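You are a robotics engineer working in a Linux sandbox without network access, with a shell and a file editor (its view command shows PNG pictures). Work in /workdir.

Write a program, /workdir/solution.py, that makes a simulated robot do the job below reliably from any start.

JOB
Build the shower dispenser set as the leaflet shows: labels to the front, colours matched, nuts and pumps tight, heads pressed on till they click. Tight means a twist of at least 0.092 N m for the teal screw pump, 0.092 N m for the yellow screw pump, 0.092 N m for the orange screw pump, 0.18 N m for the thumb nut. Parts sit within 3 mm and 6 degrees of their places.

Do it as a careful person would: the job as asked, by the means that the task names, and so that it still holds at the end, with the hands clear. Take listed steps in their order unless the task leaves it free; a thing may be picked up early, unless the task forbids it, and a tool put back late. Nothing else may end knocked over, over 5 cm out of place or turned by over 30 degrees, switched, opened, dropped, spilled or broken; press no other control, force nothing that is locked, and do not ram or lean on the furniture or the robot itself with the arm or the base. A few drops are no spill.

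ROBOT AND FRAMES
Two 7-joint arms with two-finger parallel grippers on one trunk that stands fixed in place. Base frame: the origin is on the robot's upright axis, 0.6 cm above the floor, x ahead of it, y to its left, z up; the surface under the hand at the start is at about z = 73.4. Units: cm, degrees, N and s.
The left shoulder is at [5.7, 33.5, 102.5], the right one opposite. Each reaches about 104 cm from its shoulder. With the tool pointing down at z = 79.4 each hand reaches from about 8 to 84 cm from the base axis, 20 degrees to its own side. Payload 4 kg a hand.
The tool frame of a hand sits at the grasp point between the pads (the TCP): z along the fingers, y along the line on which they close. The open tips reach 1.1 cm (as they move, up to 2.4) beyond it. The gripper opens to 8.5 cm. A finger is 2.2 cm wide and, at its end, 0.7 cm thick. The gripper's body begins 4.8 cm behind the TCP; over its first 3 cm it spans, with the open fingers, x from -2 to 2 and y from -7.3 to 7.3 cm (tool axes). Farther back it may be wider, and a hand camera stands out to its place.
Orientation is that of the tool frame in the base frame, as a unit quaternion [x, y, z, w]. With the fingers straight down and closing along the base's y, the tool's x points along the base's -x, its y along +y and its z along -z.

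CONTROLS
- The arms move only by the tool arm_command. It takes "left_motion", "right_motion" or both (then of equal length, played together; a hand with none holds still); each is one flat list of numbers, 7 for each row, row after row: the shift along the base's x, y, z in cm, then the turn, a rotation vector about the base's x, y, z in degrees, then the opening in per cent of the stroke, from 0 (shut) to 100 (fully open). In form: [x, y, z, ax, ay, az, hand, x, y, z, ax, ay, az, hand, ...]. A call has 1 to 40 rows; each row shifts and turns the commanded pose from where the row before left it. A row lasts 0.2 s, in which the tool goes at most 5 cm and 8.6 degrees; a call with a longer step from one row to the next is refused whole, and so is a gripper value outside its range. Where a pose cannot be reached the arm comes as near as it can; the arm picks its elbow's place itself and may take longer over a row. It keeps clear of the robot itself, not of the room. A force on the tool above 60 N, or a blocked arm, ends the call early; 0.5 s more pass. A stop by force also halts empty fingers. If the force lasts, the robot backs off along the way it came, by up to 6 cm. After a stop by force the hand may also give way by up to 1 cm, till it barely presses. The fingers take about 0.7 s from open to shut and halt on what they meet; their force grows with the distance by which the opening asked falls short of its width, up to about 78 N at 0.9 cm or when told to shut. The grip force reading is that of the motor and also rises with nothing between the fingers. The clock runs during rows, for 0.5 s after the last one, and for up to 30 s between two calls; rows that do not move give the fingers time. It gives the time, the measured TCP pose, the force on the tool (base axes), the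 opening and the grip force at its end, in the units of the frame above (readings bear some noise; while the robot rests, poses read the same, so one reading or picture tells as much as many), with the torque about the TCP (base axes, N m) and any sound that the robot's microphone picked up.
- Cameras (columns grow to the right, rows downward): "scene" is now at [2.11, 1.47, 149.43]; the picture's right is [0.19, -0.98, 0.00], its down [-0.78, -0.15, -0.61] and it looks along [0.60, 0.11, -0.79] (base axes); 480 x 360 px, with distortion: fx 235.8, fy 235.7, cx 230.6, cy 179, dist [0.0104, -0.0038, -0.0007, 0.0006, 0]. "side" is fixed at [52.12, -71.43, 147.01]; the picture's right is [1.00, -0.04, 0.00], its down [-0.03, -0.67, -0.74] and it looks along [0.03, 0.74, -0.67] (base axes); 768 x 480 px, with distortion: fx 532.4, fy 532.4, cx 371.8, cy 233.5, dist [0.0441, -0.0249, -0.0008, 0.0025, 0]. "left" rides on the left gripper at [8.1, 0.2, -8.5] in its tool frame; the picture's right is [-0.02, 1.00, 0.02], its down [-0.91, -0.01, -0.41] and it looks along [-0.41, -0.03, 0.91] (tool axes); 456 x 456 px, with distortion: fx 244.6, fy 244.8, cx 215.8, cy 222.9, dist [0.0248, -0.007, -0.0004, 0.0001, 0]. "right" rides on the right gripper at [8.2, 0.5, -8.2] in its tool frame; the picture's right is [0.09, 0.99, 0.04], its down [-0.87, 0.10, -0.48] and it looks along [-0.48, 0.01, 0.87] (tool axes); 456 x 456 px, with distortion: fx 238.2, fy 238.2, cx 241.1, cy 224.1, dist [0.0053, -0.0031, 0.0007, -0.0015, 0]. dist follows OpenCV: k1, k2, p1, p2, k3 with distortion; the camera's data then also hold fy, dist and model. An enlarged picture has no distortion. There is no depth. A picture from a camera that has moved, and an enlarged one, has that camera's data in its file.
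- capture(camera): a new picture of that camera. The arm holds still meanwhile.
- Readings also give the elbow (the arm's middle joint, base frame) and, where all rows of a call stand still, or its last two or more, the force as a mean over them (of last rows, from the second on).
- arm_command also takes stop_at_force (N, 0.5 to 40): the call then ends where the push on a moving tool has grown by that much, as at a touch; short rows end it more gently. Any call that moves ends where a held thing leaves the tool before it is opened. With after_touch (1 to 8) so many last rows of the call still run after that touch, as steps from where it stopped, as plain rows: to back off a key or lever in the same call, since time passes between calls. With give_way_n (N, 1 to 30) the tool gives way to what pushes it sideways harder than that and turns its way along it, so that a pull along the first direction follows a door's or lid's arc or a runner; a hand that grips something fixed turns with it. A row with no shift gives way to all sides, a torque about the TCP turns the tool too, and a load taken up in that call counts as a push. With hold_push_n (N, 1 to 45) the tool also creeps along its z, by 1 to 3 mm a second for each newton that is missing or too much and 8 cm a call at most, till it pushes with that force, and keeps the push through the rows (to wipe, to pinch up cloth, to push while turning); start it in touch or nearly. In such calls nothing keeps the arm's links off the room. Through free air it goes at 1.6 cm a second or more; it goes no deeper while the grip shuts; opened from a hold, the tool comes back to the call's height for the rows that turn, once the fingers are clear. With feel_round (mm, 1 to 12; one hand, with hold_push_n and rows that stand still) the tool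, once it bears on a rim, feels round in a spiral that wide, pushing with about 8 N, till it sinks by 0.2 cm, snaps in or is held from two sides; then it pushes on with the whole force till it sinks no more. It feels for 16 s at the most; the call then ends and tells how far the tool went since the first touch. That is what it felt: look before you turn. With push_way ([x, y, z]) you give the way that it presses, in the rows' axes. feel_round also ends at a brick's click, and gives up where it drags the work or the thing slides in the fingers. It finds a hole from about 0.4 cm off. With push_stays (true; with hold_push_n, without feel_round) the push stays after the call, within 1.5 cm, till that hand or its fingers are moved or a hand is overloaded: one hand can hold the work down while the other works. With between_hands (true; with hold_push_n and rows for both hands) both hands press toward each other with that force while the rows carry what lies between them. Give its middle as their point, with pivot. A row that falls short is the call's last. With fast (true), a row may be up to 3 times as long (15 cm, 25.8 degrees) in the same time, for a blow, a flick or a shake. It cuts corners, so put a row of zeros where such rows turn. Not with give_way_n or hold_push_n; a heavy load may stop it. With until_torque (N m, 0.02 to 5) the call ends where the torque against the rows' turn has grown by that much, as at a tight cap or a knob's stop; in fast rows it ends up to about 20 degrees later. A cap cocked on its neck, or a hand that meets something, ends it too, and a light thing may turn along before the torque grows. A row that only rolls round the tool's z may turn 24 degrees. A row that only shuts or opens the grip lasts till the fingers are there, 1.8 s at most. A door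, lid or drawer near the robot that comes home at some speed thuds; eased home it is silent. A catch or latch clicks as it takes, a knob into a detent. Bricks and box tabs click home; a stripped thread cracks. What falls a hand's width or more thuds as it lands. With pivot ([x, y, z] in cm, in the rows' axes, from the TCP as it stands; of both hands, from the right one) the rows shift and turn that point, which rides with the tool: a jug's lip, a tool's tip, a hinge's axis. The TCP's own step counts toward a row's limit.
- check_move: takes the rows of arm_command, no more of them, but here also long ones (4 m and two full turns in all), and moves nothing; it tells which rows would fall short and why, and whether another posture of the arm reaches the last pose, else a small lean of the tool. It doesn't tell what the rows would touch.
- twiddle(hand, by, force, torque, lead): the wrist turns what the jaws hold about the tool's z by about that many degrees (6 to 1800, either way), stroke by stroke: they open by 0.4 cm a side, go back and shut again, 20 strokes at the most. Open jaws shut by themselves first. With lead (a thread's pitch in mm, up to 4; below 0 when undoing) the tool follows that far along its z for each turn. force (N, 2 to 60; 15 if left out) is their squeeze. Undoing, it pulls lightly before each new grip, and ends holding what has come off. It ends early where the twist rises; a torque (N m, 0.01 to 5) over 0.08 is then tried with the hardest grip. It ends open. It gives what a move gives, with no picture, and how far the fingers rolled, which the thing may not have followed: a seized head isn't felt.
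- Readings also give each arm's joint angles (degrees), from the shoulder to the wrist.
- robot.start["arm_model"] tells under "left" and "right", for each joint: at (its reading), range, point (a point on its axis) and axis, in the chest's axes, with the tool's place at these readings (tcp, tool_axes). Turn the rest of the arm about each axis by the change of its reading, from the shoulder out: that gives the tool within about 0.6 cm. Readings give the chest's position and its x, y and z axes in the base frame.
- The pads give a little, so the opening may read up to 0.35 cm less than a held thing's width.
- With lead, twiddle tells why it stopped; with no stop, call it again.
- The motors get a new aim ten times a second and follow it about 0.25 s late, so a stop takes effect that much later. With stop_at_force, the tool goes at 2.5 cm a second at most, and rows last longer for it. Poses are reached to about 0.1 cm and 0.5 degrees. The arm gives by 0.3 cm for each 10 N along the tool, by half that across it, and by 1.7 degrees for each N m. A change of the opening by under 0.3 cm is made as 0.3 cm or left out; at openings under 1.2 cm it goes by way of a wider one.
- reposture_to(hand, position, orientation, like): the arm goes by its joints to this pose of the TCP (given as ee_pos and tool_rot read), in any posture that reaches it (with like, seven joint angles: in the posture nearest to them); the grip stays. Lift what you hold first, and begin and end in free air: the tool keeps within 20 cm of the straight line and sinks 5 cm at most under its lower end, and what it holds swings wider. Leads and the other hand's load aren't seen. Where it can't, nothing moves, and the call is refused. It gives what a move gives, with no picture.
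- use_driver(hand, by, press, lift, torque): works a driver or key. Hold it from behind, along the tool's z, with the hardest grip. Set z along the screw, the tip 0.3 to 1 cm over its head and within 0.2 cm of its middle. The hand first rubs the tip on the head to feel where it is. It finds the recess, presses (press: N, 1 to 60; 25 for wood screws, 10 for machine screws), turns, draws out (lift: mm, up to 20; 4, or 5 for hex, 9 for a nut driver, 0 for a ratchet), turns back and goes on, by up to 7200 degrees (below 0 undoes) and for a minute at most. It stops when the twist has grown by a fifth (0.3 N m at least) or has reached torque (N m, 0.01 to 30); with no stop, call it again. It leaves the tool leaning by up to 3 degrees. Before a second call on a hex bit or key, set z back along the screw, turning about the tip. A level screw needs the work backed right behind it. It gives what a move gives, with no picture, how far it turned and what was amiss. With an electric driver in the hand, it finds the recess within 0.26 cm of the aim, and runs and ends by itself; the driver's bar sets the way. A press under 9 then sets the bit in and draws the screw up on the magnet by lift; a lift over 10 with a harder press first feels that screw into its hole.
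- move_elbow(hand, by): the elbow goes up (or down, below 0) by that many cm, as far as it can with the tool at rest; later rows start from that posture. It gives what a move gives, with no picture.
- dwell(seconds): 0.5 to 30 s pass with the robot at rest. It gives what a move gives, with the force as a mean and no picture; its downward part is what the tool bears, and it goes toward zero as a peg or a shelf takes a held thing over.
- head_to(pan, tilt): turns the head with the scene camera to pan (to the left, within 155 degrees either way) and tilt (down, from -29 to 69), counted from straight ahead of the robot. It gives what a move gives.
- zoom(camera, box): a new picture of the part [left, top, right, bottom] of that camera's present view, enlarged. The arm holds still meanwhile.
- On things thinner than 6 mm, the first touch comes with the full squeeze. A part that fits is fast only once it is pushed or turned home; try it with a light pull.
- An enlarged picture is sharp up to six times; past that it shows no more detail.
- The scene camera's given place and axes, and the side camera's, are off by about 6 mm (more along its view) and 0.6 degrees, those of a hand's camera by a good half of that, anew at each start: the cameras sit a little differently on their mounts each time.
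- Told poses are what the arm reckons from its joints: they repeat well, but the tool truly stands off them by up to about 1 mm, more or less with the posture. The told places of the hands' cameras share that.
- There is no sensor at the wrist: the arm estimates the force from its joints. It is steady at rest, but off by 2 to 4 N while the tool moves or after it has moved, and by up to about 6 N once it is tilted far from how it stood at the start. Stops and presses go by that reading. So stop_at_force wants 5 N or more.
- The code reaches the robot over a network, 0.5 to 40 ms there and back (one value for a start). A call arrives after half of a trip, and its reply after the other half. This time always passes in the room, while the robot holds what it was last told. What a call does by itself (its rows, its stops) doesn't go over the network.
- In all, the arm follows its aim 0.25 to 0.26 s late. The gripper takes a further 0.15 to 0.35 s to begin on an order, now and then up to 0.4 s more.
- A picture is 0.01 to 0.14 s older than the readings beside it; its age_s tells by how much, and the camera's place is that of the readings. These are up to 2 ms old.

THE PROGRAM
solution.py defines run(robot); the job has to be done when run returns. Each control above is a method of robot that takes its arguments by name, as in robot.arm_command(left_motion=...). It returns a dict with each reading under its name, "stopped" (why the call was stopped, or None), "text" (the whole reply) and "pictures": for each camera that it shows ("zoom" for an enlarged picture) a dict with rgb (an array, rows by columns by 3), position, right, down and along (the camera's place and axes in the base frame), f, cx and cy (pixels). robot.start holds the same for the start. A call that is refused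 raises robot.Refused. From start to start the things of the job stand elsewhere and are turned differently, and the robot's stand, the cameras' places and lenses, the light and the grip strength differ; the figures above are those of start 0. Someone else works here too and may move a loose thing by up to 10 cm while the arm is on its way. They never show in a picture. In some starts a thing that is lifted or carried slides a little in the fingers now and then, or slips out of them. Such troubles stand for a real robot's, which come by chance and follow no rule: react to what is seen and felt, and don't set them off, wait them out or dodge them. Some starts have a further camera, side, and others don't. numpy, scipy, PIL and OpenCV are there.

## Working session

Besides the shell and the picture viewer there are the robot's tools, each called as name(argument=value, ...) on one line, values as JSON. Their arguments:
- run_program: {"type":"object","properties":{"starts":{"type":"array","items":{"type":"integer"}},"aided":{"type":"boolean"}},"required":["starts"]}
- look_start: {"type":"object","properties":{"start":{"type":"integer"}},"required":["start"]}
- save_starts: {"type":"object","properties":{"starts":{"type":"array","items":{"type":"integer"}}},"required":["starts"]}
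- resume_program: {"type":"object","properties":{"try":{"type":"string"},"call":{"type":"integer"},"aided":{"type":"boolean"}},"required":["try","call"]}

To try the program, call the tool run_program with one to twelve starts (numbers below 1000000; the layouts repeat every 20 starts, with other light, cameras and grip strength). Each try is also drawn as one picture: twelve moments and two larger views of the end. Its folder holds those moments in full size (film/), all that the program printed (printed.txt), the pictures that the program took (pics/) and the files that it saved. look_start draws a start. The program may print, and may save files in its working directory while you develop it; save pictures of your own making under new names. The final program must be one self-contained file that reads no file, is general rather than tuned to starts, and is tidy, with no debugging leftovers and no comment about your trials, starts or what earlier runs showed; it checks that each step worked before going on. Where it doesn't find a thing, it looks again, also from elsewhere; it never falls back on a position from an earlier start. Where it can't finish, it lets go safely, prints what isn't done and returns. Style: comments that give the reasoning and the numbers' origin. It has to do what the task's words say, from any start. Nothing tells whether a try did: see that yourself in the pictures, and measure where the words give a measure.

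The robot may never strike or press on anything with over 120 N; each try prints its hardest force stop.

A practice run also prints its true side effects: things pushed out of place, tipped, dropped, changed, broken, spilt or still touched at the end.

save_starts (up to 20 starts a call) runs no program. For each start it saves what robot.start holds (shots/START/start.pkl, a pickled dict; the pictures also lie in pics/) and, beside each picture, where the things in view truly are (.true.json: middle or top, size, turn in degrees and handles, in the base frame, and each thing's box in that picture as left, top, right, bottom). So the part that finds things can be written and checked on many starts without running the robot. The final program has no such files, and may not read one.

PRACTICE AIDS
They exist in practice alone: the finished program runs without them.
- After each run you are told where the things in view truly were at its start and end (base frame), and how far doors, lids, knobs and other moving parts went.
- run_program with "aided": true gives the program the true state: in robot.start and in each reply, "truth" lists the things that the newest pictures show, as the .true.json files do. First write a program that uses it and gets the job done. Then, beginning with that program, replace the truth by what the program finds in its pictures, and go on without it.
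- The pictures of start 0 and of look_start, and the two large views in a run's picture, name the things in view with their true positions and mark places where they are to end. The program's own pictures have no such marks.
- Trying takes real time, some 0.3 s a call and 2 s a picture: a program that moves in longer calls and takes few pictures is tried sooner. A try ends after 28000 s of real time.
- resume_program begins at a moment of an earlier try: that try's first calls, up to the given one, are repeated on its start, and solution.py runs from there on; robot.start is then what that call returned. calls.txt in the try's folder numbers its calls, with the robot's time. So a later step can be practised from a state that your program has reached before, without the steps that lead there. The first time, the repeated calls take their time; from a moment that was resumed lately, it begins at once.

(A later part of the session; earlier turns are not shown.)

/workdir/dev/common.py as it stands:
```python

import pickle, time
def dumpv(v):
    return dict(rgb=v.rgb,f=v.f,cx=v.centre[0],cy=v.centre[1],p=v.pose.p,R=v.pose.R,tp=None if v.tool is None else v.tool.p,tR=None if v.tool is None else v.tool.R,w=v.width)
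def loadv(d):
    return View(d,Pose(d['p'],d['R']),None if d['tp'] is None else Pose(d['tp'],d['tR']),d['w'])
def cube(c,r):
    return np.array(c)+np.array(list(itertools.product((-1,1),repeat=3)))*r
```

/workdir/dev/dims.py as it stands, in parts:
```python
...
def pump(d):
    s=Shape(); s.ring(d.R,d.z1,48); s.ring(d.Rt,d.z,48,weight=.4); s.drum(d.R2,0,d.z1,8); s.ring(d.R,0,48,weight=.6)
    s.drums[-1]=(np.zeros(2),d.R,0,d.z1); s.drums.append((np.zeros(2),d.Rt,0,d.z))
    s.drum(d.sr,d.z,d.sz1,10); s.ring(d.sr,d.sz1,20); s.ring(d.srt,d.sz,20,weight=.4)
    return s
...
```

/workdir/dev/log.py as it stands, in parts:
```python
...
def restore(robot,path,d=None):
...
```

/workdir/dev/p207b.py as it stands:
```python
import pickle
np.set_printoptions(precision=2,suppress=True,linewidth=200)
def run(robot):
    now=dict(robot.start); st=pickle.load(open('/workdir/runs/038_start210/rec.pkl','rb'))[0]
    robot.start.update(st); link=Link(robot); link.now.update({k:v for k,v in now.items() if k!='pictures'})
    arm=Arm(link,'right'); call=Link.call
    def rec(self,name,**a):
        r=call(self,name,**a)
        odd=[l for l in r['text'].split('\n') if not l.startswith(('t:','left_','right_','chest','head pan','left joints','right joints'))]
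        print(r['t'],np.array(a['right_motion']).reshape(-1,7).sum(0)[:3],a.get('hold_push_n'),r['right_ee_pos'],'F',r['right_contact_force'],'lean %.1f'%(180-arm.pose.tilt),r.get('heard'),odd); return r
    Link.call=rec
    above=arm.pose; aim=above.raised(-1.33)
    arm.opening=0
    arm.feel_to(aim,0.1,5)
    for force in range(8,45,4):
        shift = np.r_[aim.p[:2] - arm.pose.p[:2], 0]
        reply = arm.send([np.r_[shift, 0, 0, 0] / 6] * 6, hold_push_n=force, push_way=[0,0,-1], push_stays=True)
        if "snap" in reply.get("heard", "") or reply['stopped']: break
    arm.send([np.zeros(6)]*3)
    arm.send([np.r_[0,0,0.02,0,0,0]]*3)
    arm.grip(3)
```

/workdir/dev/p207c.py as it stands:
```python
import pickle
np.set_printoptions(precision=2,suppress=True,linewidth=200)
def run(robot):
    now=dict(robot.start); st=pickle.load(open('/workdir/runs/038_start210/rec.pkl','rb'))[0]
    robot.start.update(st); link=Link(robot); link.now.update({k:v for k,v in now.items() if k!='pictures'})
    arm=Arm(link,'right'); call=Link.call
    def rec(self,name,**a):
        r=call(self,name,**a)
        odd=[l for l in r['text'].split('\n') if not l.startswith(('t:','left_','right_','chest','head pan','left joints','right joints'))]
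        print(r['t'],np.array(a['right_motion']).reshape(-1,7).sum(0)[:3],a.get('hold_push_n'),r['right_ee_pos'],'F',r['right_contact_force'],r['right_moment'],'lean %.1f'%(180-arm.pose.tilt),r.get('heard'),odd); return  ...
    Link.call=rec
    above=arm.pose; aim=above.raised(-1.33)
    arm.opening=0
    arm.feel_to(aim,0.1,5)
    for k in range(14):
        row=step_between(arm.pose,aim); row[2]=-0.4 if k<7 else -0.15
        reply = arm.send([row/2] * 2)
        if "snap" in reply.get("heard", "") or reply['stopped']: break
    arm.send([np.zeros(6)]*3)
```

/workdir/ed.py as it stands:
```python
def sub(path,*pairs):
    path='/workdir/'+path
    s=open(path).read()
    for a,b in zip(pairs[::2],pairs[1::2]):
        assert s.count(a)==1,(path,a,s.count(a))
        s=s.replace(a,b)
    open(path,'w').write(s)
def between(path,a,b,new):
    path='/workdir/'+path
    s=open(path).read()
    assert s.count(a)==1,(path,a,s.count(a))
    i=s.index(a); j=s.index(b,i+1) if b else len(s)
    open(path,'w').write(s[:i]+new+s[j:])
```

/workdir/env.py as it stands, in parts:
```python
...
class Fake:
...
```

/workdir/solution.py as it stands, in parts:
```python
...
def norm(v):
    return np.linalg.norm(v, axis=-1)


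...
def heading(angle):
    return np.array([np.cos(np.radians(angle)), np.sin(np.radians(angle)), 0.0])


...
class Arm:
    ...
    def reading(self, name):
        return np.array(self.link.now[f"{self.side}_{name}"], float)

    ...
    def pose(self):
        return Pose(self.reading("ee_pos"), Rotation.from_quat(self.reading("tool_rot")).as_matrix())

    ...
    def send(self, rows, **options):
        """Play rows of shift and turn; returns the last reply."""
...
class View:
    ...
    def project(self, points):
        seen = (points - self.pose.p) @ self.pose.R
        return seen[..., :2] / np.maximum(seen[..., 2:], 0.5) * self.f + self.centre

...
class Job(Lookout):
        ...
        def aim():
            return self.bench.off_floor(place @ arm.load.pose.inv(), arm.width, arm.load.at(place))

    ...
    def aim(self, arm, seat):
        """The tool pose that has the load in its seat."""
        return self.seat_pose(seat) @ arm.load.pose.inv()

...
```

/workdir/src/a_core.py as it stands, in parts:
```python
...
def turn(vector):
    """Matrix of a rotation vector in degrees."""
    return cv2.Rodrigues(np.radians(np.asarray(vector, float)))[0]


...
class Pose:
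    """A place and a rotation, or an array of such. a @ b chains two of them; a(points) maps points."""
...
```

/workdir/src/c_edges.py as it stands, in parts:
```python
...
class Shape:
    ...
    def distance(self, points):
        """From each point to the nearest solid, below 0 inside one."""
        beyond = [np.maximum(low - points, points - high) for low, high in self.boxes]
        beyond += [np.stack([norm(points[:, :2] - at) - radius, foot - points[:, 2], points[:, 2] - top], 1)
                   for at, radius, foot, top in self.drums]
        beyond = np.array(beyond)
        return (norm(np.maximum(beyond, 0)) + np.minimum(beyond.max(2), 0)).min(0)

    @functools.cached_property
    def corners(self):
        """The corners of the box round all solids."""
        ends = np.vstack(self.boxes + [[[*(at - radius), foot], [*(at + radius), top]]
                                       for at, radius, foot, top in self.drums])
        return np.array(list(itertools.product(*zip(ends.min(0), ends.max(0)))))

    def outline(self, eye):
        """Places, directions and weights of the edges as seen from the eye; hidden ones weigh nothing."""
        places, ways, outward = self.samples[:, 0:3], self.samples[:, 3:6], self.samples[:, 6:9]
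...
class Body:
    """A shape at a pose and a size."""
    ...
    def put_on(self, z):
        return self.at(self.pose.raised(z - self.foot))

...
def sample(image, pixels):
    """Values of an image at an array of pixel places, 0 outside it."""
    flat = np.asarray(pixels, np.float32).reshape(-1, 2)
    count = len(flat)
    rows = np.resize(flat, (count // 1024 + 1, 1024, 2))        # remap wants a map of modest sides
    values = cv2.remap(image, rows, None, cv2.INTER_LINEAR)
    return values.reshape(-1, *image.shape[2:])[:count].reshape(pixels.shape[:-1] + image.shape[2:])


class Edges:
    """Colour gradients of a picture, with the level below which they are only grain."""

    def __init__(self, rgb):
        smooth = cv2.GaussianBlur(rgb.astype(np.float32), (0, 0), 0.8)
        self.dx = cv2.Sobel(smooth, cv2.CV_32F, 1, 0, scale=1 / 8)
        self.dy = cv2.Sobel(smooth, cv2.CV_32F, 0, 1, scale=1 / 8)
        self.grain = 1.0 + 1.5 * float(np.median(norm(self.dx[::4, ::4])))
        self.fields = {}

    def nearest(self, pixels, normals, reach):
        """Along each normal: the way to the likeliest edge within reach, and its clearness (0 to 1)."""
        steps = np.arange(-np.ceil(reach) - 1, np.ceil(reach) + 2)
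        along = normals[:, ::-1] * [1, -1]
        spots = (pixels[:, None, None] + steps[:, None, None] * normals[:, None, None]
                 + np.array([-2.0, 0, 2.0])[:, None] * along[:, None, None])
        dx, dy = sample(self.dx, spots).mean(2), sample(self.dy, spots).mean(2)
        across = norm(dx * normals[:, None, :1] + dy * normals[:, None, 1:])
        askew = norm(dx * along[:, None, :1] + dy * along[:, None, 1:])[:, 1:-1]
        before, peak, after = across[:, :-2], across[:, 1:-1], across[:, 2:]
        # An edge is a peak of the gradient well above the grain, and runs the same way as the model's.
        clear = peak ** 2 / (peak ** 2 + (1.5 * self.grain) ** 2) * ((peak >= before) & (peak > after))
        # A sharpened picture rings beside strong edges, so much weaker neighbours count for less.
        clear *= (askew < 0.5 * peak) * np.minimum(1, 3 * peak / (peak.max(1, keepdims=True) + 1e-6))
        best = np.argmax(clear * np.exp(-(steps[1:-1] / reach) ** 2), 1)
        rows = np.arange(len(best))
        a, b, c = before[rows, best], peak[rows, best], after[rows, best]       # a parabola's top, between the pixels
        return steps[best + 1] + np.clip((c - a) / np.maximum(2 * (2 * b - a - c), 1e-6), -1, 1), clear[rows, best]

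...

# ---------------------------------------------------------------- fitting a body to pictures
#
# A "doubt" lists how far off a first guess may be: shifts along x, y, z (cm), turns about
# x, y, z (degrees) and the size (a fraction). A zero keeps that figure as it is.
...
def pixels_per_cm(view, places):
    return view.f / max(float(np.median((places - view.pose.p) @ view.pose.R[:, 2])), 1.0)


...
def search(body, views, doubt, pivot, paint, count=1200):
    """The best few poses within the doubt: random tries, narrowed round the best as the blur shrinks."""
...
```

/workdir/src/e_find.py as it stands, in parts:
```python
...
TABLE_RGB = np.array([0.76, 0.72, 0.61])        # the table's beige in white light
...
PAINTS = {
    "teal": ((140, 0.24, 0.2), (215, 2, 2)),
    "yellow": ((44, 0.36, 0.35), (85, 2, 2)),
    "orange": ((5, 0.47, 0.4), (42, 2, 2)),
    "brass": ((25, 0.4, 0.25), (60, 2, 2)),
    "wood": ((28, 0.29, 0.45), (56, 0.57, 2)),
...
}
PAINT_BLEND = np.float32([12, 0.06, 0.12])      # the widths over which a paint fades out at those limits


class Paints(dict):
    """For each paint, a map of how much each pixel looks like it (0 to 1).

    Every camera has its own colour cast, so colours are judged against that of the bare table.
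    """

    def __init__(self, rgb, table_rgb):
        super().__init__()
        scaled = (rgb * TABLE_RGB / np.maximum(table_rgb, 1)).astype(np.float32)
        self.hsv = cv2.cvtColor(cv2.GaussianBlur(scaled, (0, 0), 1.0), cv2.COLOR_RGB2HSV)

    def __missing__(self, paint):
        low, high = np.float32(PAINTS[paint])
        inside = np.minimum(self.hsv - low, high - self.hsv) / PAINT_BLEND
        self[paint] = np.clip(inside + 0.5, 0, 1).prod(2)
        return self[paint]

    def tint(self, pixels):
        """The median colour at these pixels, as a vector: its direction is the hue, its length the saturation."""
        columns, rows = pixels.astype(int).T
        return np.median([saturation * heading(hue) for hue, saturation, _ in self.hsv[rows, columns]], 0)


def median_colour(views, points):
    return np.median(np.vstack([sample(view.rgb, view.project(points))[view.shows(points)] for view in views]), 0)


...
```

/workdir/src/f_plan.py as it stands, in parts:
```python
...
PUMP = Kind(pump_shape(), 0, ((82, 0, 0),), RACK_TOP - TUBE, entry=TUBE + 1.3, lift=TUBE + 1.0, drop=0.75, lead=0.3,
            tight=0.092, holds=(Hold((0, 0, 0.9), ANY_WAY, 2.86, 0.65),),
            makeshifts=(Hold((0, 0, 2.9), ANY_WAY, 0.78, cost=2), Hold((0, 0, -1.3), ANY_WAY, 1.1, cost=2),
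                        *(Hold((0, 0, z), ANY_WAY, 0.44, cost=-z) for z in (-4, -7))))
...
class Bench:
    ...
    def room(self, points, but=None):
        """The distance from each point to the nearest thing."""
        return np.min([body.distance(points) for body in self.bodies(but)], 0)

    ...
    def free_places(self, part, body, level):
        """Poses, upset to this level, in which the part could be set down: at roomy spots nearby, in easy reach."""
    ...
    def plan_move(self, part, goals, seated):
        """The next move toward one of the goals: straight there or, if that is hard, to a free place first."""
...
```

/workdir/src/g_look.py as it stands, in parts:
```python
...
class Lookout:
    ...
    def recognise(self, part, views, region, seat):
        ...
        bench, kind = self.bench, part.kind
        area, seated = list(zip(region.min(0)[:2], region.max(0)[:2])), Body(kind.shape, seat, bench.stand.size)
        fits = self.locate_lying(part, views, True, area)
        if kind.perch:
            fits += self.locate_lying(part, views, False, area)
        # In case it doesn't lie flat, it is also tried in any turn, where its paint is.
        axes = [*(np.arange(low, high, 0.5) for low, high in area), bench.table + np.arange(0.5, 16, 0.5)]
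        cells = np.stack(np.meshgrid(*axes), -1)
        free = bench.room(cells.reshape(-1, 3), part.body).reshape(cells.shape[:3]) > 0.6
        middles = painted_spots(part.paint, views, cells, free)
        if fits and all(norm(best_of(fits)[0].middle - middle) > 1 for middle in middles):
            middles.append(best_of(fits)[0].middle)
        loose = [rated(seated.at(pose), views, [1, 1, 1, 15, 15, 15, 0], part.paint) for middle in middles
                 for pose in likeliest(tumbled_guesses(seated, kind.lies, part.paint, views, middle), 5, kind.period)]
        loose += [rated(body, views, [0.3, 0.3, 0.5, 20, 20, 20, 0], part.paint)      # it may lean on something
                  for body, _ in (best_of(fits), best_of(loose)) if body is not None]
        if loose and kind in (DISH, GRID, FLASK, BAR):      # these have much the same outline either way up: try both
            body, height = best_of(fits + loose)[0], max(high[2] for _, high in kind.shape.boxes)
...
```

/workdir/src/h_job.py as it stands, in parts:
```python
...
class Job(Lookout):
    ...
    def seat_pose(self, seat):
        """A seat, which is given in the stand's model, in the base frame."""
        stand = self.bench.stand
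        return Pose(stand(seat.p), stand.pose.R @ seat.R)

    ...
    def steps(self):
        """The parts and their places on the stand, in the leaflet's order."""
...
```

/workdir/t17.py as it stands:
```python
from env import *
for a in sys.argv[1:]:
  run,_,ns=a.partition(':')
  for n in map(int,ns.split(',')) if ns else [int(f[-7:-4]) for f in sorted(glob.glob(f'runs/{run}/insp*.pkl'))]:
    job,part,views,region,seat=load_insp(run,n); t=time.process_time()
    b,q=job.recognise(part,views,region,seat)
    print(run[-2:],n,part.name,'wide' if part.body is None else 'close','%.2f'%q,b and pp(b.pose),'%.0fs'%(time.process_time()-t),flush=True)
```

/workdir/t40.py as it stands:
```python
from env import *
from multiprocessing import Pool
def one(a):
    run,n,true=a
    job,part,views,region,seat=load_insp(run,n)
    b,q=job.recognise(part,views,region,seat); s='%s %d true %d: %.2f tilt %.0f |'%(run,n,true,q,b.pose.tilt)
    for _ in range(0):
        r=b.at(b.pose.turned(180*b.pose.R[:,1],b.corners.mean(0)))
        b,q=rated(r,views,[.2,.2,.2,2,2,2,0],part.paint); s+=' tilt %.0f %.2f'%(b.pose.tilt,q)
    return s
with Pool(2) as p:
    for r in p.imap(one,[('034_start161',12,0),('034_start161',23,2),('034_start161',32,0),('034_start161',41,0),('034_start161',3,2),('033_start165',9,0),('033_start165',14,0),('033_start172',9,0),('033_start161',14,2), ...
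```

resume_program(try="036_start207", call=1164)

```text
start 207: the program ran to its end; ended at 1727 s after 14 calls; force stops 0; side effects: disp teal head is still touched; picture: runs/042_start207/film.png
truly, at the start (base frame, cm): dispenser stand middle [65.5, 22.4, 79.3], turned -71.0 degrees; shampoo refill flask middle [68.6, 39.5, 79.0], turned 138.0 degrees; conditioner refill flask middle [43.7, -3.3, 79.0], turned -154.0 degrees; shower gel refill flask middle [68.8, 5.6, 79.0], turned -91.0 degrees; lock bar middle [39.7, 28.3, 75.4], turned 71.0 degrees; drip dish middle [58.5, -7.9, 74.4], turned 90.0 degrees; bamboo drip grid middle [49.0, 29.3, 74.4], turned -95.0 degrees; thumb nut middle [58.1, -38.7, 74.3], turned -44.0 degrees; thumb nut middle [43.5, -40.2, 74.3], turned -112.0 degrees; teal screw pump middle [72.4, -25.7, 80.8], turned -103.0 degrees; yellow screw pump middle [73.1, -19.8, 80.8], turned 52.0 degrees; orange screw pump middle [73.8, -13.8, 80.8], turned 10.0 degrees; teal pump head middle [60.3, -21.6, 74.6], turned -40.0 degrees; yellow pump head middle [38.7, -24.8, 74.6], turned 139.0 degrees; orange pump head middle [50.4, -21.9, 74.6], turned -71.0 degrees; lock bar rest middle [39.3, 28.2, 74.5], turned -92.0 degrees
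truly, at the end (base frame, cm): dispenser stand middle [65.6, 22.4, 79.3], turned -71.0 degrees; shampoo refill flask middle [66.2, 28.9, 79.9], turned -72.0 degrees; conditioner refill flask middle [68.1, 23.3, 79.9], turned -72.0 degrees; shower gel refill flask middle [70.1, 17.6, 79.9], turned -72.0 degrees; lock bar middle [68.2, 23.2, 83.6], turned 109.0 degrees; drip dish middle [62.8, 21.5, 75.3], turned 109.0 degrees; bamboo drip grid middle [62.9, 21.5, 75.7], turned -71.0 degrees; thumb nut middle [64.7, 33.4, 84.4], turned 94.0 degrees; thumb nut middle [71.6, 13.2, 84.4], turned 8.0 degrees; teal screw pump middle [66.2, 28.9, 81.4], turned 72.0 degrees; yellow screw pump middle [68.1, 23.3, 81.4], turned -105.0 degrees; orange screw pump middle [70.1, 17.6, 81.4], turned 154.0 degrees; teal pump head middle [65.2, 28.6, 87.6], turned -71.0 degrees; yellow pump head middle [38.7, -24.8, 74.6], turned 139.0 degrees; orange pump head middle [50.4, -21.9, 74.6], turned -71.0 degrees; lock bar rest middle [39.3, 28.2, 74.5], turned -92.0 degrees
1714.8 [ 0.    0.   -1.33] None [65.69, 28.45, 89.74] F [-0.5, -0.2, 2.0] [-0.02, -0.17, -0.11] lean 29.7 None ["stopped in row 10 (right hand): the force on the tool changed by as much as was asked; the commanded pose now lies on the row's line, as far along as the tool got"]
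1715.7 [-0.03 -0.04 -0.4 ] None [65.68, 28.43, 89.73] F [-0.5, 0.8, 4.4] [-0.04, -0.37, -0.08] lean 29.7 None []
1716.6 [-0.02 -0.02 -0.4 ] None [65.64, 28.45, 89.67] F [-0.3, 1.0, 6.8] [-0.05, -0.33, -0.12] lean 29.4 None []
1717.5 [ 0.02 -0.04 -0.4 ] None [65.67, 28.49, 89.62] F [-0.7, 0.3, 9.3] [-0.05, -0.26, -0.11] lean 29.6 None []
1718.4 [-0.01 -0.08 -0.4 ] None [65.67, 28.47, 89.61] F [-0.1, 0.8, 13.1] [-0.09, -0.17, -0.08] lean 29.7 None []
1719.3 [-0.01 -0.06 -0.4 ] None [65.69, 28.48, 89.59] F [0.5, 1.5, 14.4] [-0.02, -0.2, -0.1] lean 29.2 None []
1720.2 [-0.03 -0.07 -0.4 ] None [65.69, 28.48, 89.53] F [0.0, 1.9, 17.5] [-0.01, -0.32, -0.16] lean 29.7 None []
1721.3 [-0.03 -0.07 -0.4 ] None [65.66, 28.51, 89.46] F [-0.1, 1.6, 18.9] [-0.08, -0.31, -0.09] lean 29.4 None []
1722.2 [ 0.   -0.1  -0.15] None [65.67, 28.49, 89.45] F [-0.7, 1.2, 20.8] [-0.03, -0.28, -0.12] lean 29.8 None []
1723.1 [-0.01 -0.08 -0.15] None [65.66, 28.48, 89.45] F [0.5, 2.7, 20.8] [0.02, -0.38, -0.08] lean 29.5 None []
1724.0 [ 0.   -0.07 -0.15] None [65.66, 28.46, 89.45] F [0.4, 3.3, 22.3] [0.06, -0.4, -0.08] lean 29.7 None []
1724.9 [ 0.   -0.05 -0.15] None [65.65, 28.47, 89.44] F [0.1, 2.4, 24.0] [0.12, -0.37, -0.09] lean 29.5 None []
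1726.3 [ 0.01 -0.06 -0.15] None [65.64, 28.44, 89.46] F [0.2, 0.9, -0.3] [0.0, -0.2, -0.12] lean 29.2 None ['stops so far: 1', 'stopped in row 2 (right hand): the arm was blocked; the commanded pose is now the measured one']
1727.5 [0. 0. 0.] None [65.65, 28.44, 89.46] F [0.0, 1.0, -0.5] [0.01, -0.17, -0.12] lean 29.2 None ['stops so far: 1']
```

```bash
cd /workdir; python - <<'E'
s=open('dev/p207b.py').read()
a=s.index("    for force in range")
s=s[:a].replace("'lean %.1f'","r['right_moment'],'lean %.1f'")
open('dev/p207c.py','w').write(s+'''    start, sent = arm.pose.p, np.zeros(3)
    for k in range(14):
        lag, push = arm.pose.p[2]-start[2]-sent[2], arm.reading("contact_force")[2]
        shift=np.r_[aim.p[:2] - arm.pose.p[:2], -0.4 if lag<2.3 else -np.clip(lag*(44/push-1),0.4,2.2)]
        sent=sent+shift
        reply = arm.send([np.r_[shift,0,0,0]])
        if "snap" in reply.get("heard", "") or reply['stopped']: break
    arm.send([np.zeros(6)]*3)
''')
E
cat src/*.py dev/p207c.py > solution.py; python -c "import solution"
```

```text
(no output)
```

resume_program(try="036_start207", call=1164)

```text
start 207: the program ran to its end; ended at 1722 s after 10 calls; force stops 0; side effects: disp teal head is still touched; picture: runs/043_start207/film.png
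truly, at the start (base frame, cm): dispenser stand middle [65.5, 22.4, 79.3], turned -71.0 degrees; shampoo refill flask middle [68.6, 39.5, 79.0], turned 138.0 degrees; conditioner refill flask middle [43.7, -3.3, 79.0], turned -154.0 degrees; shower gel refill flask middle [68.8, 5.6, 79.0], turned -91.0 degrees; lock bar middle [39.7, 28.3, 75.4], turned 71.0 degrees; drip dish middle [58.5, -7.9, 74.4], turned 90.0 degrees; bamboo drip grid middle [49.0, 29.3, 74.4], turned -95.0 degrees; thumb nut middle [58.1, -38.7, 74.3], turned -44.0 degrees; thumb nut middle [43.5, -40.2, 74.3], turned -112.0 degrees; teal screw pump middle [72.4, -25.7, 80.8], turned -103.0 degrees; yellow screw pump middle [73.1, -19.8, 80.8], turned 52.0 degrees; orange screw pump middle [73.8, -13.8, 80.8], turned 10.0 degrees; teal pump head middle [60.3, -21.6, 74.6], turned -40.0 degrees; yellow pump head middle [38.7, -24.8, 74.6], turned 139.0 degrees; orange pump head middle [50.4, -21.9, 74.6], turned -71.0 degrees; lock bar rest middle [39.3, 28.2, 74.5], turned -92.0 degrees
truly, at the end (base frame, cm): dispenser stand middle [65.6, 22.4, 79.3], turned -71.0 degrees; shampoo refill flask middle [66.3, 29.0, 79.9], turned -72.0 degrees; conditioner refill flask middle [68.1, 23.3, 79.9], turned -73.0 degrees; shower gel refill flask middle [70.1, 17.6, 79.9], turned -72.0 degrees; lock bar middle [68.2, 23.2, 83.6], turned 109.0 degrees; drip dish middle [62.8, 21.5, 75.3], turned 109.0 degrees; bamboo drip grid middle [62.9, 21.5, 75.7], turned -71.0 degrees; thumb nut middle [64.7, 33.4, 84.4], turned 94.0 degrees; thumb nut middle [71.6, 13.2, 84.4], turned 8.0 degrees; teal screw pump middle [66.3, 29.0, 81.4], turned 72.0 degrees; yellow screw pump middle [68.1, 23.3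, 81.4], turned -105.0 degrees; orange screw pump middle [70.1, 17.6, 81.4], turned 154.0 degrees; teal pump head middle [65.3, 28.7, 87.1], turned -70.0 degrees; yellow pump head middle [38.7, -24.8, 74.6], turned 139.0 degrees; orange pump head middle [50.4, -21.9, 74.6], turned -71.0 degrees; lock bar rest middle [39.3, 28.2, 74.5], turned -92.0 degrees
1714.7 [ 0.    0.   -1.33] None [65.71, 28.44, 89.73] F [-0.7, 0.3, 2.3] [-0.05, -0.25, -0.08] lean 29.5 None ["stopped in row 10 (right hand): the force on the tool changed by as much as was asked; the commanded pose now lies on the row's line, as far along as the tool got"]
1715.4 [-0.05 -0.03 -0.4 ] None [65.66, 28.46, 89.72] F [-0.1, 0.1, 4.9] [-0.05, -0.33, -0.09] lean 29.8 None []
1716.1 [ 0.   -0.05 -0.4 ] None [65.64, 28.45, 89.66] F [-0.4, 0.0, 7.7] [-0.09, -0.3, -0.04] lean 30.1 None []
1716.8 [ 0.02 -0.04 -0.4 ] None [65.69, 28.46, 89.61] F [-0.6, -0.5, 10.2] [-0.01, -0.26, 0.01] lean 30.3 None []
1717.5 [-0.03 -0.05 -0.4 ] None [65.71, 28.47, 89.59] F [-1.4, -1.1, 13.3] [-0.02, -0.27, 0.0] lean 30.5 None []
1718.2 [-0.05 -0.06 -0.4 ] None [65.69, 28.46, 89.57] F [-1.7, -1.3, 16.4] [0.04, -0.31, 0.02] lean 30.9 None []
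1718.9 [-0.03 -0.05 -0.4 ] None [65.68, 28.47, 89.54] F [-2.1, -1.5, 18.9] [0.06, -0.31, 0.03] lean 31.0 None []
1719.6 [-0.02 -0.06 -0.4 ] None [65.62, 28.46, 89.44] F [-1.9, -1.0, 21.2] [0.08, -0.25, -0.01] lean 31.3 None []
1720.8 [ 0.04 -0.05 -2.2 ] None [65.75, 28.51, 88.9] F [-1.5, 0.3, 3.3] [-0.17, -0.03, -0.07] lean 32.0 snap ['heard: snap', 'stops so far: 1', 'stopped in row 1 (right hand): the arm was blocked; the commanded pose is now the measured one']
1721.9 [0. 0. 0.] None [65.76, 28.51, 88.91] F [-1.8, -0.1, 3.7] [-0.14, -0.05, -0.07] lean 32.0 None ['stops so far: 1']
```

```bash
cd /workdir; grep -n "edges\.\|\.paints\|\.hsv\|\.grain\|\.dx\|\.fields" src/*.py dev/*.py env.py t17.py t40.py | cut -c1-170; cat > /tmp/e2.py <<'E'
from ed import *
between('src/c_edges.py','class Edges:','    def nearest(','''class Edges:
    """The edges in a picture. Their maps take far more memory than it does, so only the latest few are kept."""

    def __init__(self, rgb):
        self.rgb = rgb

    @functools.lru_cache(3)
    def gradients(self):
        """The colours' gradients along x and y, and the level below which they are only grain."""
        smooth = cv2.GaussianBlur(np.float32(self.rgb), (0, 0), 0.8)
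        dx, dy = (cv2.Sobel(smooth, cv2.CV_32F, *order, scale=1 / 8) for order in ((1, 0), (0, 1)))
        return dx, dy, 1.0 + 1.5 * float(np.median(norm(dx[::4, ::4])))

''')
sub('src/c_edges.py','''        dx, dy = sample(self.dx, spots).mean(2), sample(self.dy, spots).mean(2)
''','''        *gradients, grain = self.gradients()
        dx, dy = (sample(gradient, spots).mean(2) for gradient in gradients)
''','(1.5 * self.grain)','(1.5 * grain)')
between('src/c_edges.py','''    @functools.cached_property
    def ridges''','''

# ---------------------------------------------------------------- fitting''','''    @functools.lru_cache(3)
    def ridges(self):
        """Thin edges as vectors at twice their angle, so that the two sides of a line don't cancel."""
        dx, dy, grain = self.gradients()
        dot = functools.partial(np.einsum, "...c,...c")
        doubled = np.dstack([dot(dx, dx) - dot(dy, dy), 2 * dot(dx, dy)])
        power, angle = cv2.cartToPolar(*cv2.split(doubled))
        normal = np.dstack(cv2.polarToCart(None, angle / 2))
        here = np.dstack(np.indices(power.shape, np.int16)[::-1])
        ridge = (power >= sample(power, here + normal)) & (power > sample(power, here - normal))
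        return doubled * (ridge / (power + (2 * grain) ** 2))[..., None]

    @functools.lru_cache(32)
    def spread(self, blur, step):
        """The ridges spread by `blur` pixels and at most 1 long: in thousandths, at every so many pixels."""
        spread = cv2.GaussianBlur(self.ridges(), (0, 0), blur)[::step, ::step]
        return np.int16(np.rint(spread * (1000 / np.maximum(norm(spread), 0.4 / blur))[..., None]))

    def field(self, pixels, blur):
        """The spread ridges at these places. Blurs come in steps of a quarter, so that a map serves many times."""
        blur = 1.25 ** round(np.log(max(blur, 1.0)) / np.log(1.25))
        step = int(blur / 2) + 1
        return sample(self.spread(blur, step), pixels / step) * np.float32(0.001)
''')
sub('src/c_edges.py','''    flat = np.asarray(pixels, np.float32).reshape(-1, 2)
''','''    flat = np.asarray(pixels, np.float32).reshape(-1, 2)
''')
between('src/e_find.py','class Paints(dict):','def median_colour','''class Paints:
    """The colours in a picture. Every camera has its own cast, so they are judged against that of the bare table."""

    def __init__(self, rgb, table_rgb):
        self.rgb, self.gain = rgb, np.float32(TABLE_RGB / np.maximum(table_rgb, 1))

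    @functools.lru_cache(1)
    def hsv(self):
        return cv2.cvtColor(cv2.GaussianBlur(self.rgb * self.gain, (0, 0), 1.0), cv2.COLOR_RGB2HSV)

    @functools.lru_cache(3)
    def __getitem__(self, paint):
        """A map of how much each pixel looks like the paint (0 to 1)."""
        likeness = 1
        for channel, low, high, blend in zip(np.moveaxis(self.hsv(), 2, 0), *PAINTS[paint], PAINT_BLEND):
            likeness *= np.clip(np.minimum(channel - low, high - channel) / blend + 0.5, 0, 1)
        return likeness

    def tint(self, pixels):
        """The median colour at these pixels, as a vector: its direction is the hue, its length the saturation."""
        columns, rows = pixels.astype(int).T
        return np.median([saturation * heading(hue) for hue, saturation, _ in self.hsv()[rows, columns]], 0)


''')
sub('src/e_find.py','PAINT_BLEND = np.float32([12, 0.06, 0.12])      #','PAINT_BLEND = (12, 0.06, 0.12)      #')
E
PYTHONPATH=. python /tmp/e2.py; ./mk; for s in 210 211; do python replay.py solution.py runs/038_start$s/rec.pkl > /tmp/r$s.txt 2>&1 & done; wait; cat /tmp/r21[01].txt
```

```text
src/b_arm.py:267:        self.paints = None
src/c_edges.py:45:        """An upright cylinder: a solid, and its two flanks as edges."""
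src/c_edges.py:173:        self.dx = cv2.Sobel(smooth, cv2.CV_32F, 1, 0, scale=1 / 8)
src/c_edges.py:175:        self.grain = 1.0 + 1.5 * float(np.median(norm(self.dx[::4, ::4])))
src/c_edges.py:176:        self.fields = {}
src/c_edges.py:184:        dx, dy = sample(self.dx, spots).mean(2), sample(self.dy, spots).mean(2)
src/c_edges.py:189:        clear = peak ** 2 / (peak ** 2 + (1.5 * self.grain) ** 2) * ((peak >= before) & (peak > after))
src/c_edges.py:200:        xx, yy, xy = (self.dx ** 2).sum(2), (self.dy ** 2).sum(2), (self.dx * self.dy).sum(2)
src/c_edges.py:207:        return doubled * (ridge / (power + (2 * self.grain) ** 2))[..., None]
src/c_edges.py:214:        if blur not in self.fields:
src/c_edges.py:216:            self.fields[blur] = spread / np.maximum(norm(spread), 1)[..., None]
src/c_edges.py:217:        return sample(self.fields[blur], pixels / step)
src/c_edges.py:255:    field = view.edges.field(spots(places[chosen]), blur * pixels_per_cm(view, places[chosen]))
src/c_edges.py:259:        score = (score + sample(view.paints[paint], spots(body(body.shape.core))).mean(1)) / 2
src/c_edges.py:261:            score -= sample(view.paints[paint], spots(body(body.shape.halo))).mean(1) / 2
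src/c_edges.py:296:    miss, clear = view.edges.nearest(pixels, normals, reach)
src/c_edges.py:322:    """Pull the body onto the nearest edges. Returns it and the share of its edges found."""
src/c_edges.py:343:    Nudge it about by that much, and keep whatever finds more edges.
src/e_find.py:31:        self.hsv = cv2.cvtColor(cv2.GaussianBlur(scaled, (0, 0), 1.0), cv2.COLOR_RGB2HSV)
src/e_find.py:35:        inside = np.minimum(self.hsv - low, high - self.hsv) / PAINT_BLEND
src/e_find.py:42:        return np.median([saturation * heading(hue) for hue, saturation, _ in self.hsv[rows, columns]], 0)
src/e_find.py:51:    return sample(view.paints[paint], view.project(points)) * view.shows(points)
src/e_find.py:92:    nearby = [cv2.dilate(view.paints[paint], np.ones((9, 9), np.uint8), iterations=reach) for view in views]
src/g_look.py:115:            view.paints = Paints(view.rgb, table_rgb)
src/g_look.py:158:        view.paints = Paints(view.rgb, median_colour([view], mostly_bare))
src/g_look.py:370:            there, own = (view.paints.tint(view.project(points)) for points in (on, above))
env.py:20:    v.paints=Paints(v.rgb, median_colour([v], lattice(range(45, 80, 2), range(-25, 50, 2), [74.0])))
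(84, 83)
calibrate (123, 123) 1s diff 0.000; calibrate (136, 147) 1s diff 0.000; overview (129, 177) 1s diff 0.000; measure_stand (249, 265) 16s diff 0.000; take_stock (305, 305) 54s diff 0.000; read_order (305, 305) 55s diff 0.000; survey (305, 305) 55s diff 0.000; persist (245, 305) 57s diff 0.000; persist (245, 305) 60s diff 0.000; persist (245, 305) 63s diff 0.000; 
(83, 83)
calibrate (123, 123) 1s diff 0.000; calibrate (136, 147) 1s diff 0.000; overview (129, 176) 1s diff 0.000; measure_stand (245, 267) 15s diff 0.000; take_stock (309, 316) 48s diff 0.000; read_order (309, 316) 49s diff 0.000; survey (309, 316) 49s diff 0.000; drip dish: it is no longer where it was
overview (309, 316) 50s diff 0.000; take_stock (321, 322) 82s diff 0.000; survey (321, 322) 82s diff 0.000; persist (235, 322) 128s diff 0.000; persist (235, 322) 130s diff 0.000; persist (235, 322) 133s diff 0.000; 
```

```bash
cd /workdir; sed -e 's/^def rss().*/import tracemalloc; tracemalloc.start()\ndef rss():\n    a=[x>>20 for x in tracemalloc.get_traced_memory()]; tracemalloc.reset_peak(); d=dict(l.split(":") for l in open("\/proc\/self\/status")); return a,[int(d[k].split()[0])>>10 for k in ("RssAnon","RssFile","VmHWM")]/' replay.py > replay2.py; python replay2.py solution.py runs/038_start210/rec.pkl | tr ';' '\n'
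```

```text
([2, 2], [40, 43, 84])
calibrate ([20, 32], [68, 47, 125]) 1s diff 0.000
 calibrate ([31, 50], [88, 47, 147]) 1s diff 0.000
 overview ([35, 77], [80, 48, 176]) 1s diff 0.000
 measure_stand ([76, 138], [241, 49, 300]) 22s diff 0.000
 take_stock ([113, 153], [285, 49, 335]) 88s diff 0.000
 read_order ([95, 130], [285, 49, 335]) 90s diff 0.000
 survey ([95, 95], [285, 49, 335]) 90s diff 0.000
 persist ([51, 134], [252, 49, 335]) 92s diff 0.000
 persist ([52, 93], [252, 49, 335]) 96s diff 0.000
 persist ([48, 89], [252, 49, 335]) 101s diff 0.000
 
```

```bash
cd /workdir; cat > /tmp/e3.py <<'E'
from ed import *
between('src/c_edges.py','    turns = Rotation.from_rotvec(changes[:, 3:6]','def search(','''    places, weights, (x, y) = places[chosen], weights[chosen] / weights[chosen].sum(), normals[chosen].T

    def scores(batch):
        turns = Rotation.from_rotvec(batch[:, 3:6], degrees=True).as_matrix().transpose(0, 2, 1)
        origins = (body.pose.p - pivot) @ turns + pivot + batch[:, :3]

        def spots(points):
            return view.project((points - body.pose.p) @ (turns * (1 + batch[:, 6, None, None])) + origins[:, None])

        field = view.edges.field(spots(places), blur * pixels_per_cm(view, places))
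        score = np.maximum(field[..., 0] * (x * x - y * y) + field[..., 1] * 2 * x * y, 0) @ weights
        if paint:
            score = (score + sample(view.paints[paint], spots(body(body.shape.core))).mean(1)) / 2
            if body.shape.halo is not None:
                score -= sample(view.paints[paint], spots(body(body.shape.halo))).mean(1) / 2
        return score

    return np.concatenate([scores(changes[first:first + 300]) for first in range(0, len(changes), 300)])


''')
E
PYTHONPATH=. python /tmp/e3.py; ./mk; for s in 210 211; do python replay.py solution.py runs/038_start$s/rec.pkl > /tmp/r$s.txt 2>&1 & done; wait; cat /tmp/r21[01].txt;  python replay2.py solution.py runs/038_start210/rec.pkl | tr ';' '\n'
```

```text
(83, 83)
calibrate (114, 114) 1s diff 0.000; calibrate (129, 128) 1s diff 0.000; overview (129, 174) 1s diff 0.000; measure_stand (216, 247) 12s diff 0.000; take_stock (284, 286) 42s diff 0.000; read_order (284, 286) 43s diff 0.000; survey (284, 286) 43s diff 0.000; persist (226, 286) 45s diff 0.000; persist (226, 286) 47s diff 0.000; persist (226, 286) 50s diff 0.000; 
(83, 83)
calibrate (114, 114) 1s diff 0.000; calibrate (129, 129) 1s diff 0.000; overview (130, 175) 1s diff 0.000; measure_stand (218, 246) 12s diff 0.000; take_stock (290, 292) 39s diff 0.000; read_order (290, 292) 40s diff 0.000; survey (290, 292) 40s diff 0.000; drip dish: it is no longer where it was
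overview (298, 298) 40s diff 0.000; take_stock (301, 303) 67s diff 0.000; survey (301, 303) 67s diff 0.000; persist (301, 303) 109s diff 0.000; persist (204, 303) 111s diff 0.000; persist (204, 303) 114s diff 0.000; 
([2, 2], [40, 43, 84])
calibrate ([20, 27], [67, 48, 115]) 1s diff 0.000
 calibrate ([31, 40], [81, 48, 129]) 1s diff 0.000
 overview ([35, 77], [79, 48, 175]) 1s diff 0.000
 measure_stand ([76, 126], [217, 49, 275]) 20s diff 0.000
 take_stock ([113, 148], [264, 49, 315]) 79s diff 0.000
 read_order ([95, 128], [264, 49, 315]) 81s diff 0.000
 survey ([95, 95], [264, 49, 315]) 81s diff 0.000
 persist ([51, 108], [211, 49, 315]) 83s diff 0.000
 persist ([52, 67], [211, 49, 315]) 86s diff 0.000
 persist ([48, 65], [211, 49, 315]) 90s diff 0.000
 
```

```bash
cd /workdir; cat > /tmp/e4.py <<'E'
from ed import *
sub('src/g_look.py','''        free = bench.room(cells.reshape(-1, 3), part.body).reshape(cells.shape[:3]) > 0.6
''','''        free = np.reshape([bench.room(layer.reshape(-1, 3), part.body) > 0.6 for layer in cells], cells.shape[:3])
''')
sub('src/c_edges.py','''    flat = np.asarray(pixels, np.float32).reshape(-1, 2)
    count = len(flat)
    rows = np.resize(flat, (count // 1024 + 1, 1024, 2))        # remap wants a map of modest sides
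''','''    count = pixels.size // 2
    rows = np.zeros((count // 1024 + 1, 1024, 2), np.float32)       # remap wants a map of modest sides
    rows.reshape(-1, 2)[:count] = pixels.reshape(-1, 2)
''')
E
PYTHONPATH=. python /tmp/e4.py; ./mk; cat env.py; cat t17.py; cat t40.py; cat dev/x4.py dev/xr.py dev/xs.py
```

```text
import glob,sys
for _f in sorted(glob.glob('/workdir/src/*.py'))+['/workdir/dev/common.py']:
    exec(compile(open(_f).read(),_f,'exec'))
def sheet(ims,out='pics/m.png',cols=4,size=None,labels=None):
    ims=[cv2.resize(i,(size,int(size*i.shape[0]/i.shape[1])),interpolation=cv2.INTER_AREA if size<i.shape[1] else cv2.INTER_CUBIC) if size else i for i in ims]
    w=max(i.shape[1] for i in ims);h=max(i.shape[0] for i in ims)
    W=np.zeros((h*((len(ims)+cols-1)//cols),w*min(cols,len(ims)),3),np.uint8)
    for k,i in enumerate(ims):
        i=np.ascontiguousarray(i).copy(); cv2.putText(i,str(labels[k] if labels else k),(3,14),0,0.5,(255,0,0),1)
        W[k//cols*h:k//cols*h+i.shape[0],k%cols*w:k%cols*w+i.shape[1]]=i
    cv2.imwrite(out,W[...,::-1])
def gam(i,g=0.6): return (255*(i/255.)**g).astype(np.uint8)
np.set_printoptions(precision=3,suppress=True,linewidth=170)
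import json,os
def pic(path):
    d=json.load(open(path.replace('.png','.json'))); d['rgb']=cv2.imread(path)[...,::-1].copy(); return d
def over_from(folder,first):
    ps=[pic(f'{folder}/pics/{k:03d}_zoom.png') for k in range(first,first+6)]
    v=mosaic([View(p,told_pose(p)) for p in ps])
    v.paints=Paints(v.rgb, median_colour([v], lattice(range(45, 80, 2), range(-25, 50, 2), [74.0])))
    return v
def draw(v,*bs,k=None):
    k=k or (2 if v.rgb.shape[1]<700 else 1)
    im=cv2.resize((255*(v.rgb/255.)**0.75).astype(np.uint8),None,fx=k,fy=k,interpolation=cv2.INTER_CUBIC)
    for b in bs:
        if b is None: continue
        _,pix,_,w=b.trace(v)
        for p in pix[w>0]: cv2.circle(im,tuple(int(x) for x in np.round(((p+.5)*k-.5)*16)),10*k,(255,0,0),-1,cv2.LINE_AA,4)
    return im
class Fake:
    class Refused(Exception): pass
    def __init__(self): self.start={}
_CALLS=[0]
_s=open('/workdir/dev/log.py').read(); exec(_s[_s.index('def restore('):_s.index('def quiet')])
def load_insp(run,n):
    path=f'/workdir/runs/{run}/insp{n:03d}.pkl'; vs,name,region,st=pickle.load(open(path,'rb'))
    job=restore(Fake(),path,st); part=job.things[name]; views=[loadv(d) for d in vs]
    for v in views: v.screens=[*job.bench.bodies(part.body),Body(hand_shape(v.width),v.tool)]
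    job.tell_colours(views)
    return job,part,views,region,job.seat_pose(Pose(dict(job.steps())[name]))
def pp(p): return '%s yaw %.0f tilt %.0f'%(p.p.round(2),p.yaw,p.tilt)
from env import *
for a in sys.argv[1:]:
  run,_,ns=a.partition(':')
  for n in map(int,ns.split(',')) if ns else [int(f[-7:-4]) for f in sorted(glob.glob(f'runs/{run}/insp*.pkl'))]:
    job,part,views,region,seat=load_insp(run,n); t=time.process_time()
    b,q=job.recognise(part,views,region,seat)
    print(run[-2:],n,part.name,'wide' if part.body is None else 'close','%.2f'%q,b and pp(b.pose),'%.0fs'%(time.process_time()-t),flush=True)
from env import *
from multiprocessing import Pool
def one(a):
    run,n,true=a
    job,part,views,region,seat=load_insp(run,n)
    b,q=job.recognise(part,views,region,seat); s='%s %d true %d: %.2f tilt %.0f |'%(run,n,true,q,b.pose.tilt)
    for _ in range(0):
        r=b.at(b.pose.turned(180*b.pose.R[:,1],b.corners.mean(0)))
        b,q=rated(r,views,[.2,.2,.2,2,2,2,0],part.paint); s+=' tilt %.0f %.2f'%(b.pose.tilt,q)
    return s
with Pool(2) as p:
    for r in p.imap(one,[('034_start161',12,0),('034_start161',23,2),('034_start161',32,0),('034_start161',41,0),('034_start161',3,2),('033_start165',9,0),('033_start165',14,0),('033_start172',9,0),('033_start161',14,2),('033_start161',19,2),('033_start161',34,2),('017_start1',81,0),('017_start1',43,0),("024_start110",154,9),("024_start110",122,9),("024_start110",87,9),("033_start172",56,1),("033_start172",65,2)]): print(r,flush=True)
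HIGH=False
def run(robot):
    quiet(); job=Job(robot); t0=time.time(); pickle.dump(dict(robot.start),open('start.pkl','wb'))
    rng=np.random.default_rng(int(abs(robot.start['left_ee_pos'][0]*100+robot.start['pictures']['scene']['f']*1000)))
    dropped=set(); ins=Job.insert; res=[]
    def insert(self,arm,part,seat):
        if part.name in dropped: return ins(self,arm,part,seat)
        dropped.add(part.name)
        end=self.aim(arm,seat.raised(part.kind.entry+1.5))
        for o in self.arms:
            if o is not arm: self.park(o)
        way=[self.bench.cruising(arm,arm.pose),self.bench.cruising(arm,end)] if HIGH else self.bench.route(arm,end)
        rows=arm.rows_through(way,2.0)+[np.zeros(6)]*3; k=int(rng.uniform(0.3 if HIGH else 0.05,1)*(len(rows)-4))
        if k>30: arm.send(rows[:k-5]); rows=rows[k-5:]; k=5
        op=min(100,(arm.width+1.5)/8.5*100)
        self.link.call('arm_command',**{arm.side+'_motion':[float(x) for i,r in enumerate(rows[:k+3]) for x in (*r,op if i>=k else 0)]})
        print('DROP',part.name,arm.pose.p-[0,0,self.bench.table],'from end',norm((end.p-arm.pose.p)[:2]))
        arm.load=None; arm.opening=op*.085
        raise Slip('dropped',arm.pose.p)
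    Job.insert=insert
    try:
        job.get_ready(); save(job,'ready'); bad=[]
        for name,place in job.steps():
            c=name.split()[0]
            if (c+' flask' in bad) or (c+' pump' in bad) or ('nut' in name and 'lock bar' in bad) or (name=='bamboo grid' and bad): continue
            n=len(_SB)
            try: job.persist(job.things[name],place)
            except Setback:
                bad.append(name); job.clear_hands(job.things[name])
            res+=[x for x in _SB[n:] if 'dropped' not in x]
        for a in job.arms: job.park(a)
        say('END bad',bad,res,'%.0fs'%(time.time()-t0))
    except Exception as e:
        print(traceback.format_exc()); say('FAILED',repr(e),_SB)
def run(robot):
    import glob
    quiet()
    for f in sorted(glob.glob('/workdir/runs/0[2-9]*/state_*.pkl'),reverse=True):
        n=pickle.load(open(f,'rb'))['now']
        if abs(n['t']-robot.start['t'])<3 and norm(np.subtract(n['left_joint angles'],robot.start['left_joint angles']))<3 and norm(np.subtract(n['right_joint angles'],robot.start['right_joint angles']))<3: break
    else: return say('no state',robot.start['t'])
    say('resume',f); job=restore(robot,f)
    if '_sb' in f:
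        first=[1]; ins=Job.install
        def once(s,*a):
            if first: first.pop(); raise Setback('resumed')
            return ins(s,*a)
        Job.install=once
    finish(job)
def run(robot):
    import glob
    quiet()
    for f in sorted(glob.glob('/workdir/runs/0[2-9]*/state_*.pkl'),reverse=True):
        n=pickle.load(open(f,'rb'))['now']
        if abs(n['t']-robot.start['t'])<3 and norm(np.subtract(n['left_joint angles'],robot.start['left_joint angles']))<3 and norm(np.subtract(n['right_joint angles'],robot.start['right_joint angles']))<3: break
    else: return say('no state',robot.start['t'])
    say('resume',f); job=restore(robot,f)
    if '_sb' in f:
        first=[1]; ins=Job.install
        def once(s,*a):
            if first: first.pop(); raise Setback('resumed')
            return ins(s,*a)
        Job.install=once
    finish(job,job.unfitted()[0].name)
```

```bash
cd /workdir; sed -i 's/^    return s$/    import resource; return s+" %d MB"%(resource.getrusage(resource.RUSAGE_SELF).ru_maxrss>>10)/' t40.py; time python t40.py
cat > t41.py <<'E'
from env import *
import resource,tracemalloc
tracemalloc.start()
def mem():
    a=tracemalloc.get_traced_memory()[1]>>20; tracemalloc.reset_peak(); return a
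for run in sys.argv[1:]:
    fs=glob.glob(f'runs/{run}/state_*pump.pkl')
    f=max(fs,key=lambda f:pickle.load(open(f,'rb'))['calls'])
    job=restore(Fake(),f); out=[]
    for name,place in job.steps()[-3:]:
        part=job.things[name]; goal=job.seat_pose(Pose(place)); g=job.bench.plan_move(part,[goal],True)
        out.append('%s %.1f %s %dMB'%(g.arm.side,g.cost,'r%.0f'%norm((goal.p-g.arm.shoulder)[:2]) if g.goal is goal else 'RELAY',mem()))
    part=job.things['teal pump']; job.bench.things.append(part)
    part.body=Body(PUMP.shape,Pose((38,-5,80),turn((82,0,0))),1.0).put_on(job.bench.table)
    g=job.bench.plan_move(part,job.bench.free_places(part,part.body,1),False)
    print(run,out,mem(),flush=True)
E
python t41.py 031_start140 031_start144 031_start147 031_start156 031_start157 031_start158 033_start172
```

```text
034_start161 12 true 0: 0.68 tilt 14 | 114 MB
034_start161 23 true 2: 0.67 tilt 166 | 115 MB
034_start161 32 true 0: 0.63 tilt 7 | 122 MB
034_start161 41 true 0: 0.71 tilt 0 | 124 MB
034_start161 3 true 2: 0.48 tilt 173 | 129 MB
033_start165 9 true 0: 0.73 tilt 7 | 128 MB
033_start165 14 true 0: 0.72 tilt 7 | 129 MB
033_start172 9 true 0: 0.70 tilt 6 | 129 MB
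033_start161 14 true 2: 0.66 tilt 168 | 129 MB
033_start161 19 true 2: 0.54 tilt 180 | 129 MB
033_start161 34 true 2: 0.54 tilt 180 | 129 MB
017_start1 81 true 0: 0.65 tilt 0 | 129 MB
017_start1 43 true 0: 0.64 tilt 0 | 129 MB
024_start110 154 true 9: 0.49 tilt 119 | 129 MB
024_start110 122 true 9: 0.46 tilt 121 | 132 MB
024_start110 87 true 9: 0.49 tilt 116 | 129 MB
033_start172 56 true 1: 0.54 tilt 90 | 132 MB
033_start172 65 true 2: 0.56 tilt 180 | 131 MB
031_start140 ['left 0.2 r57 5MB', 'left 6.4 RELAY 75MB', 'left 2.9 r69 5MB'] 76
031_start144 ['left 3.6 r66 8MB', 'left 0.9 r59 5MB', 'left 2.3 r53 5MB'] 76
031_start147 ['right 3.6 RELAY 79MB', 'left 0.2 r63 5MB', 'left 0.6 r66 5MB'] 76
031_start156 ['left 0.2 r52 8MB', 'left 0.2 r57 5MB', 'right 0.2 r66 5MB'] 76
031_start157 ['left 2.2 r71 8MB', 'right 0.2 r66 5MB', 'right 0.2 r60 5MB'] 76
031_start158 ['left 0.3 r49 8MB', 'left 2.2 r56 5MB', 'left 0.2 r62 5MB'] 76
033_start172 ['left 0.2 r63 8MB', 'right 1.9 r72 5MB', 'left 0.4 r66 5MB'] 66
real	5m30.405s
user	10m48.115s
sys	0m0.274s
```

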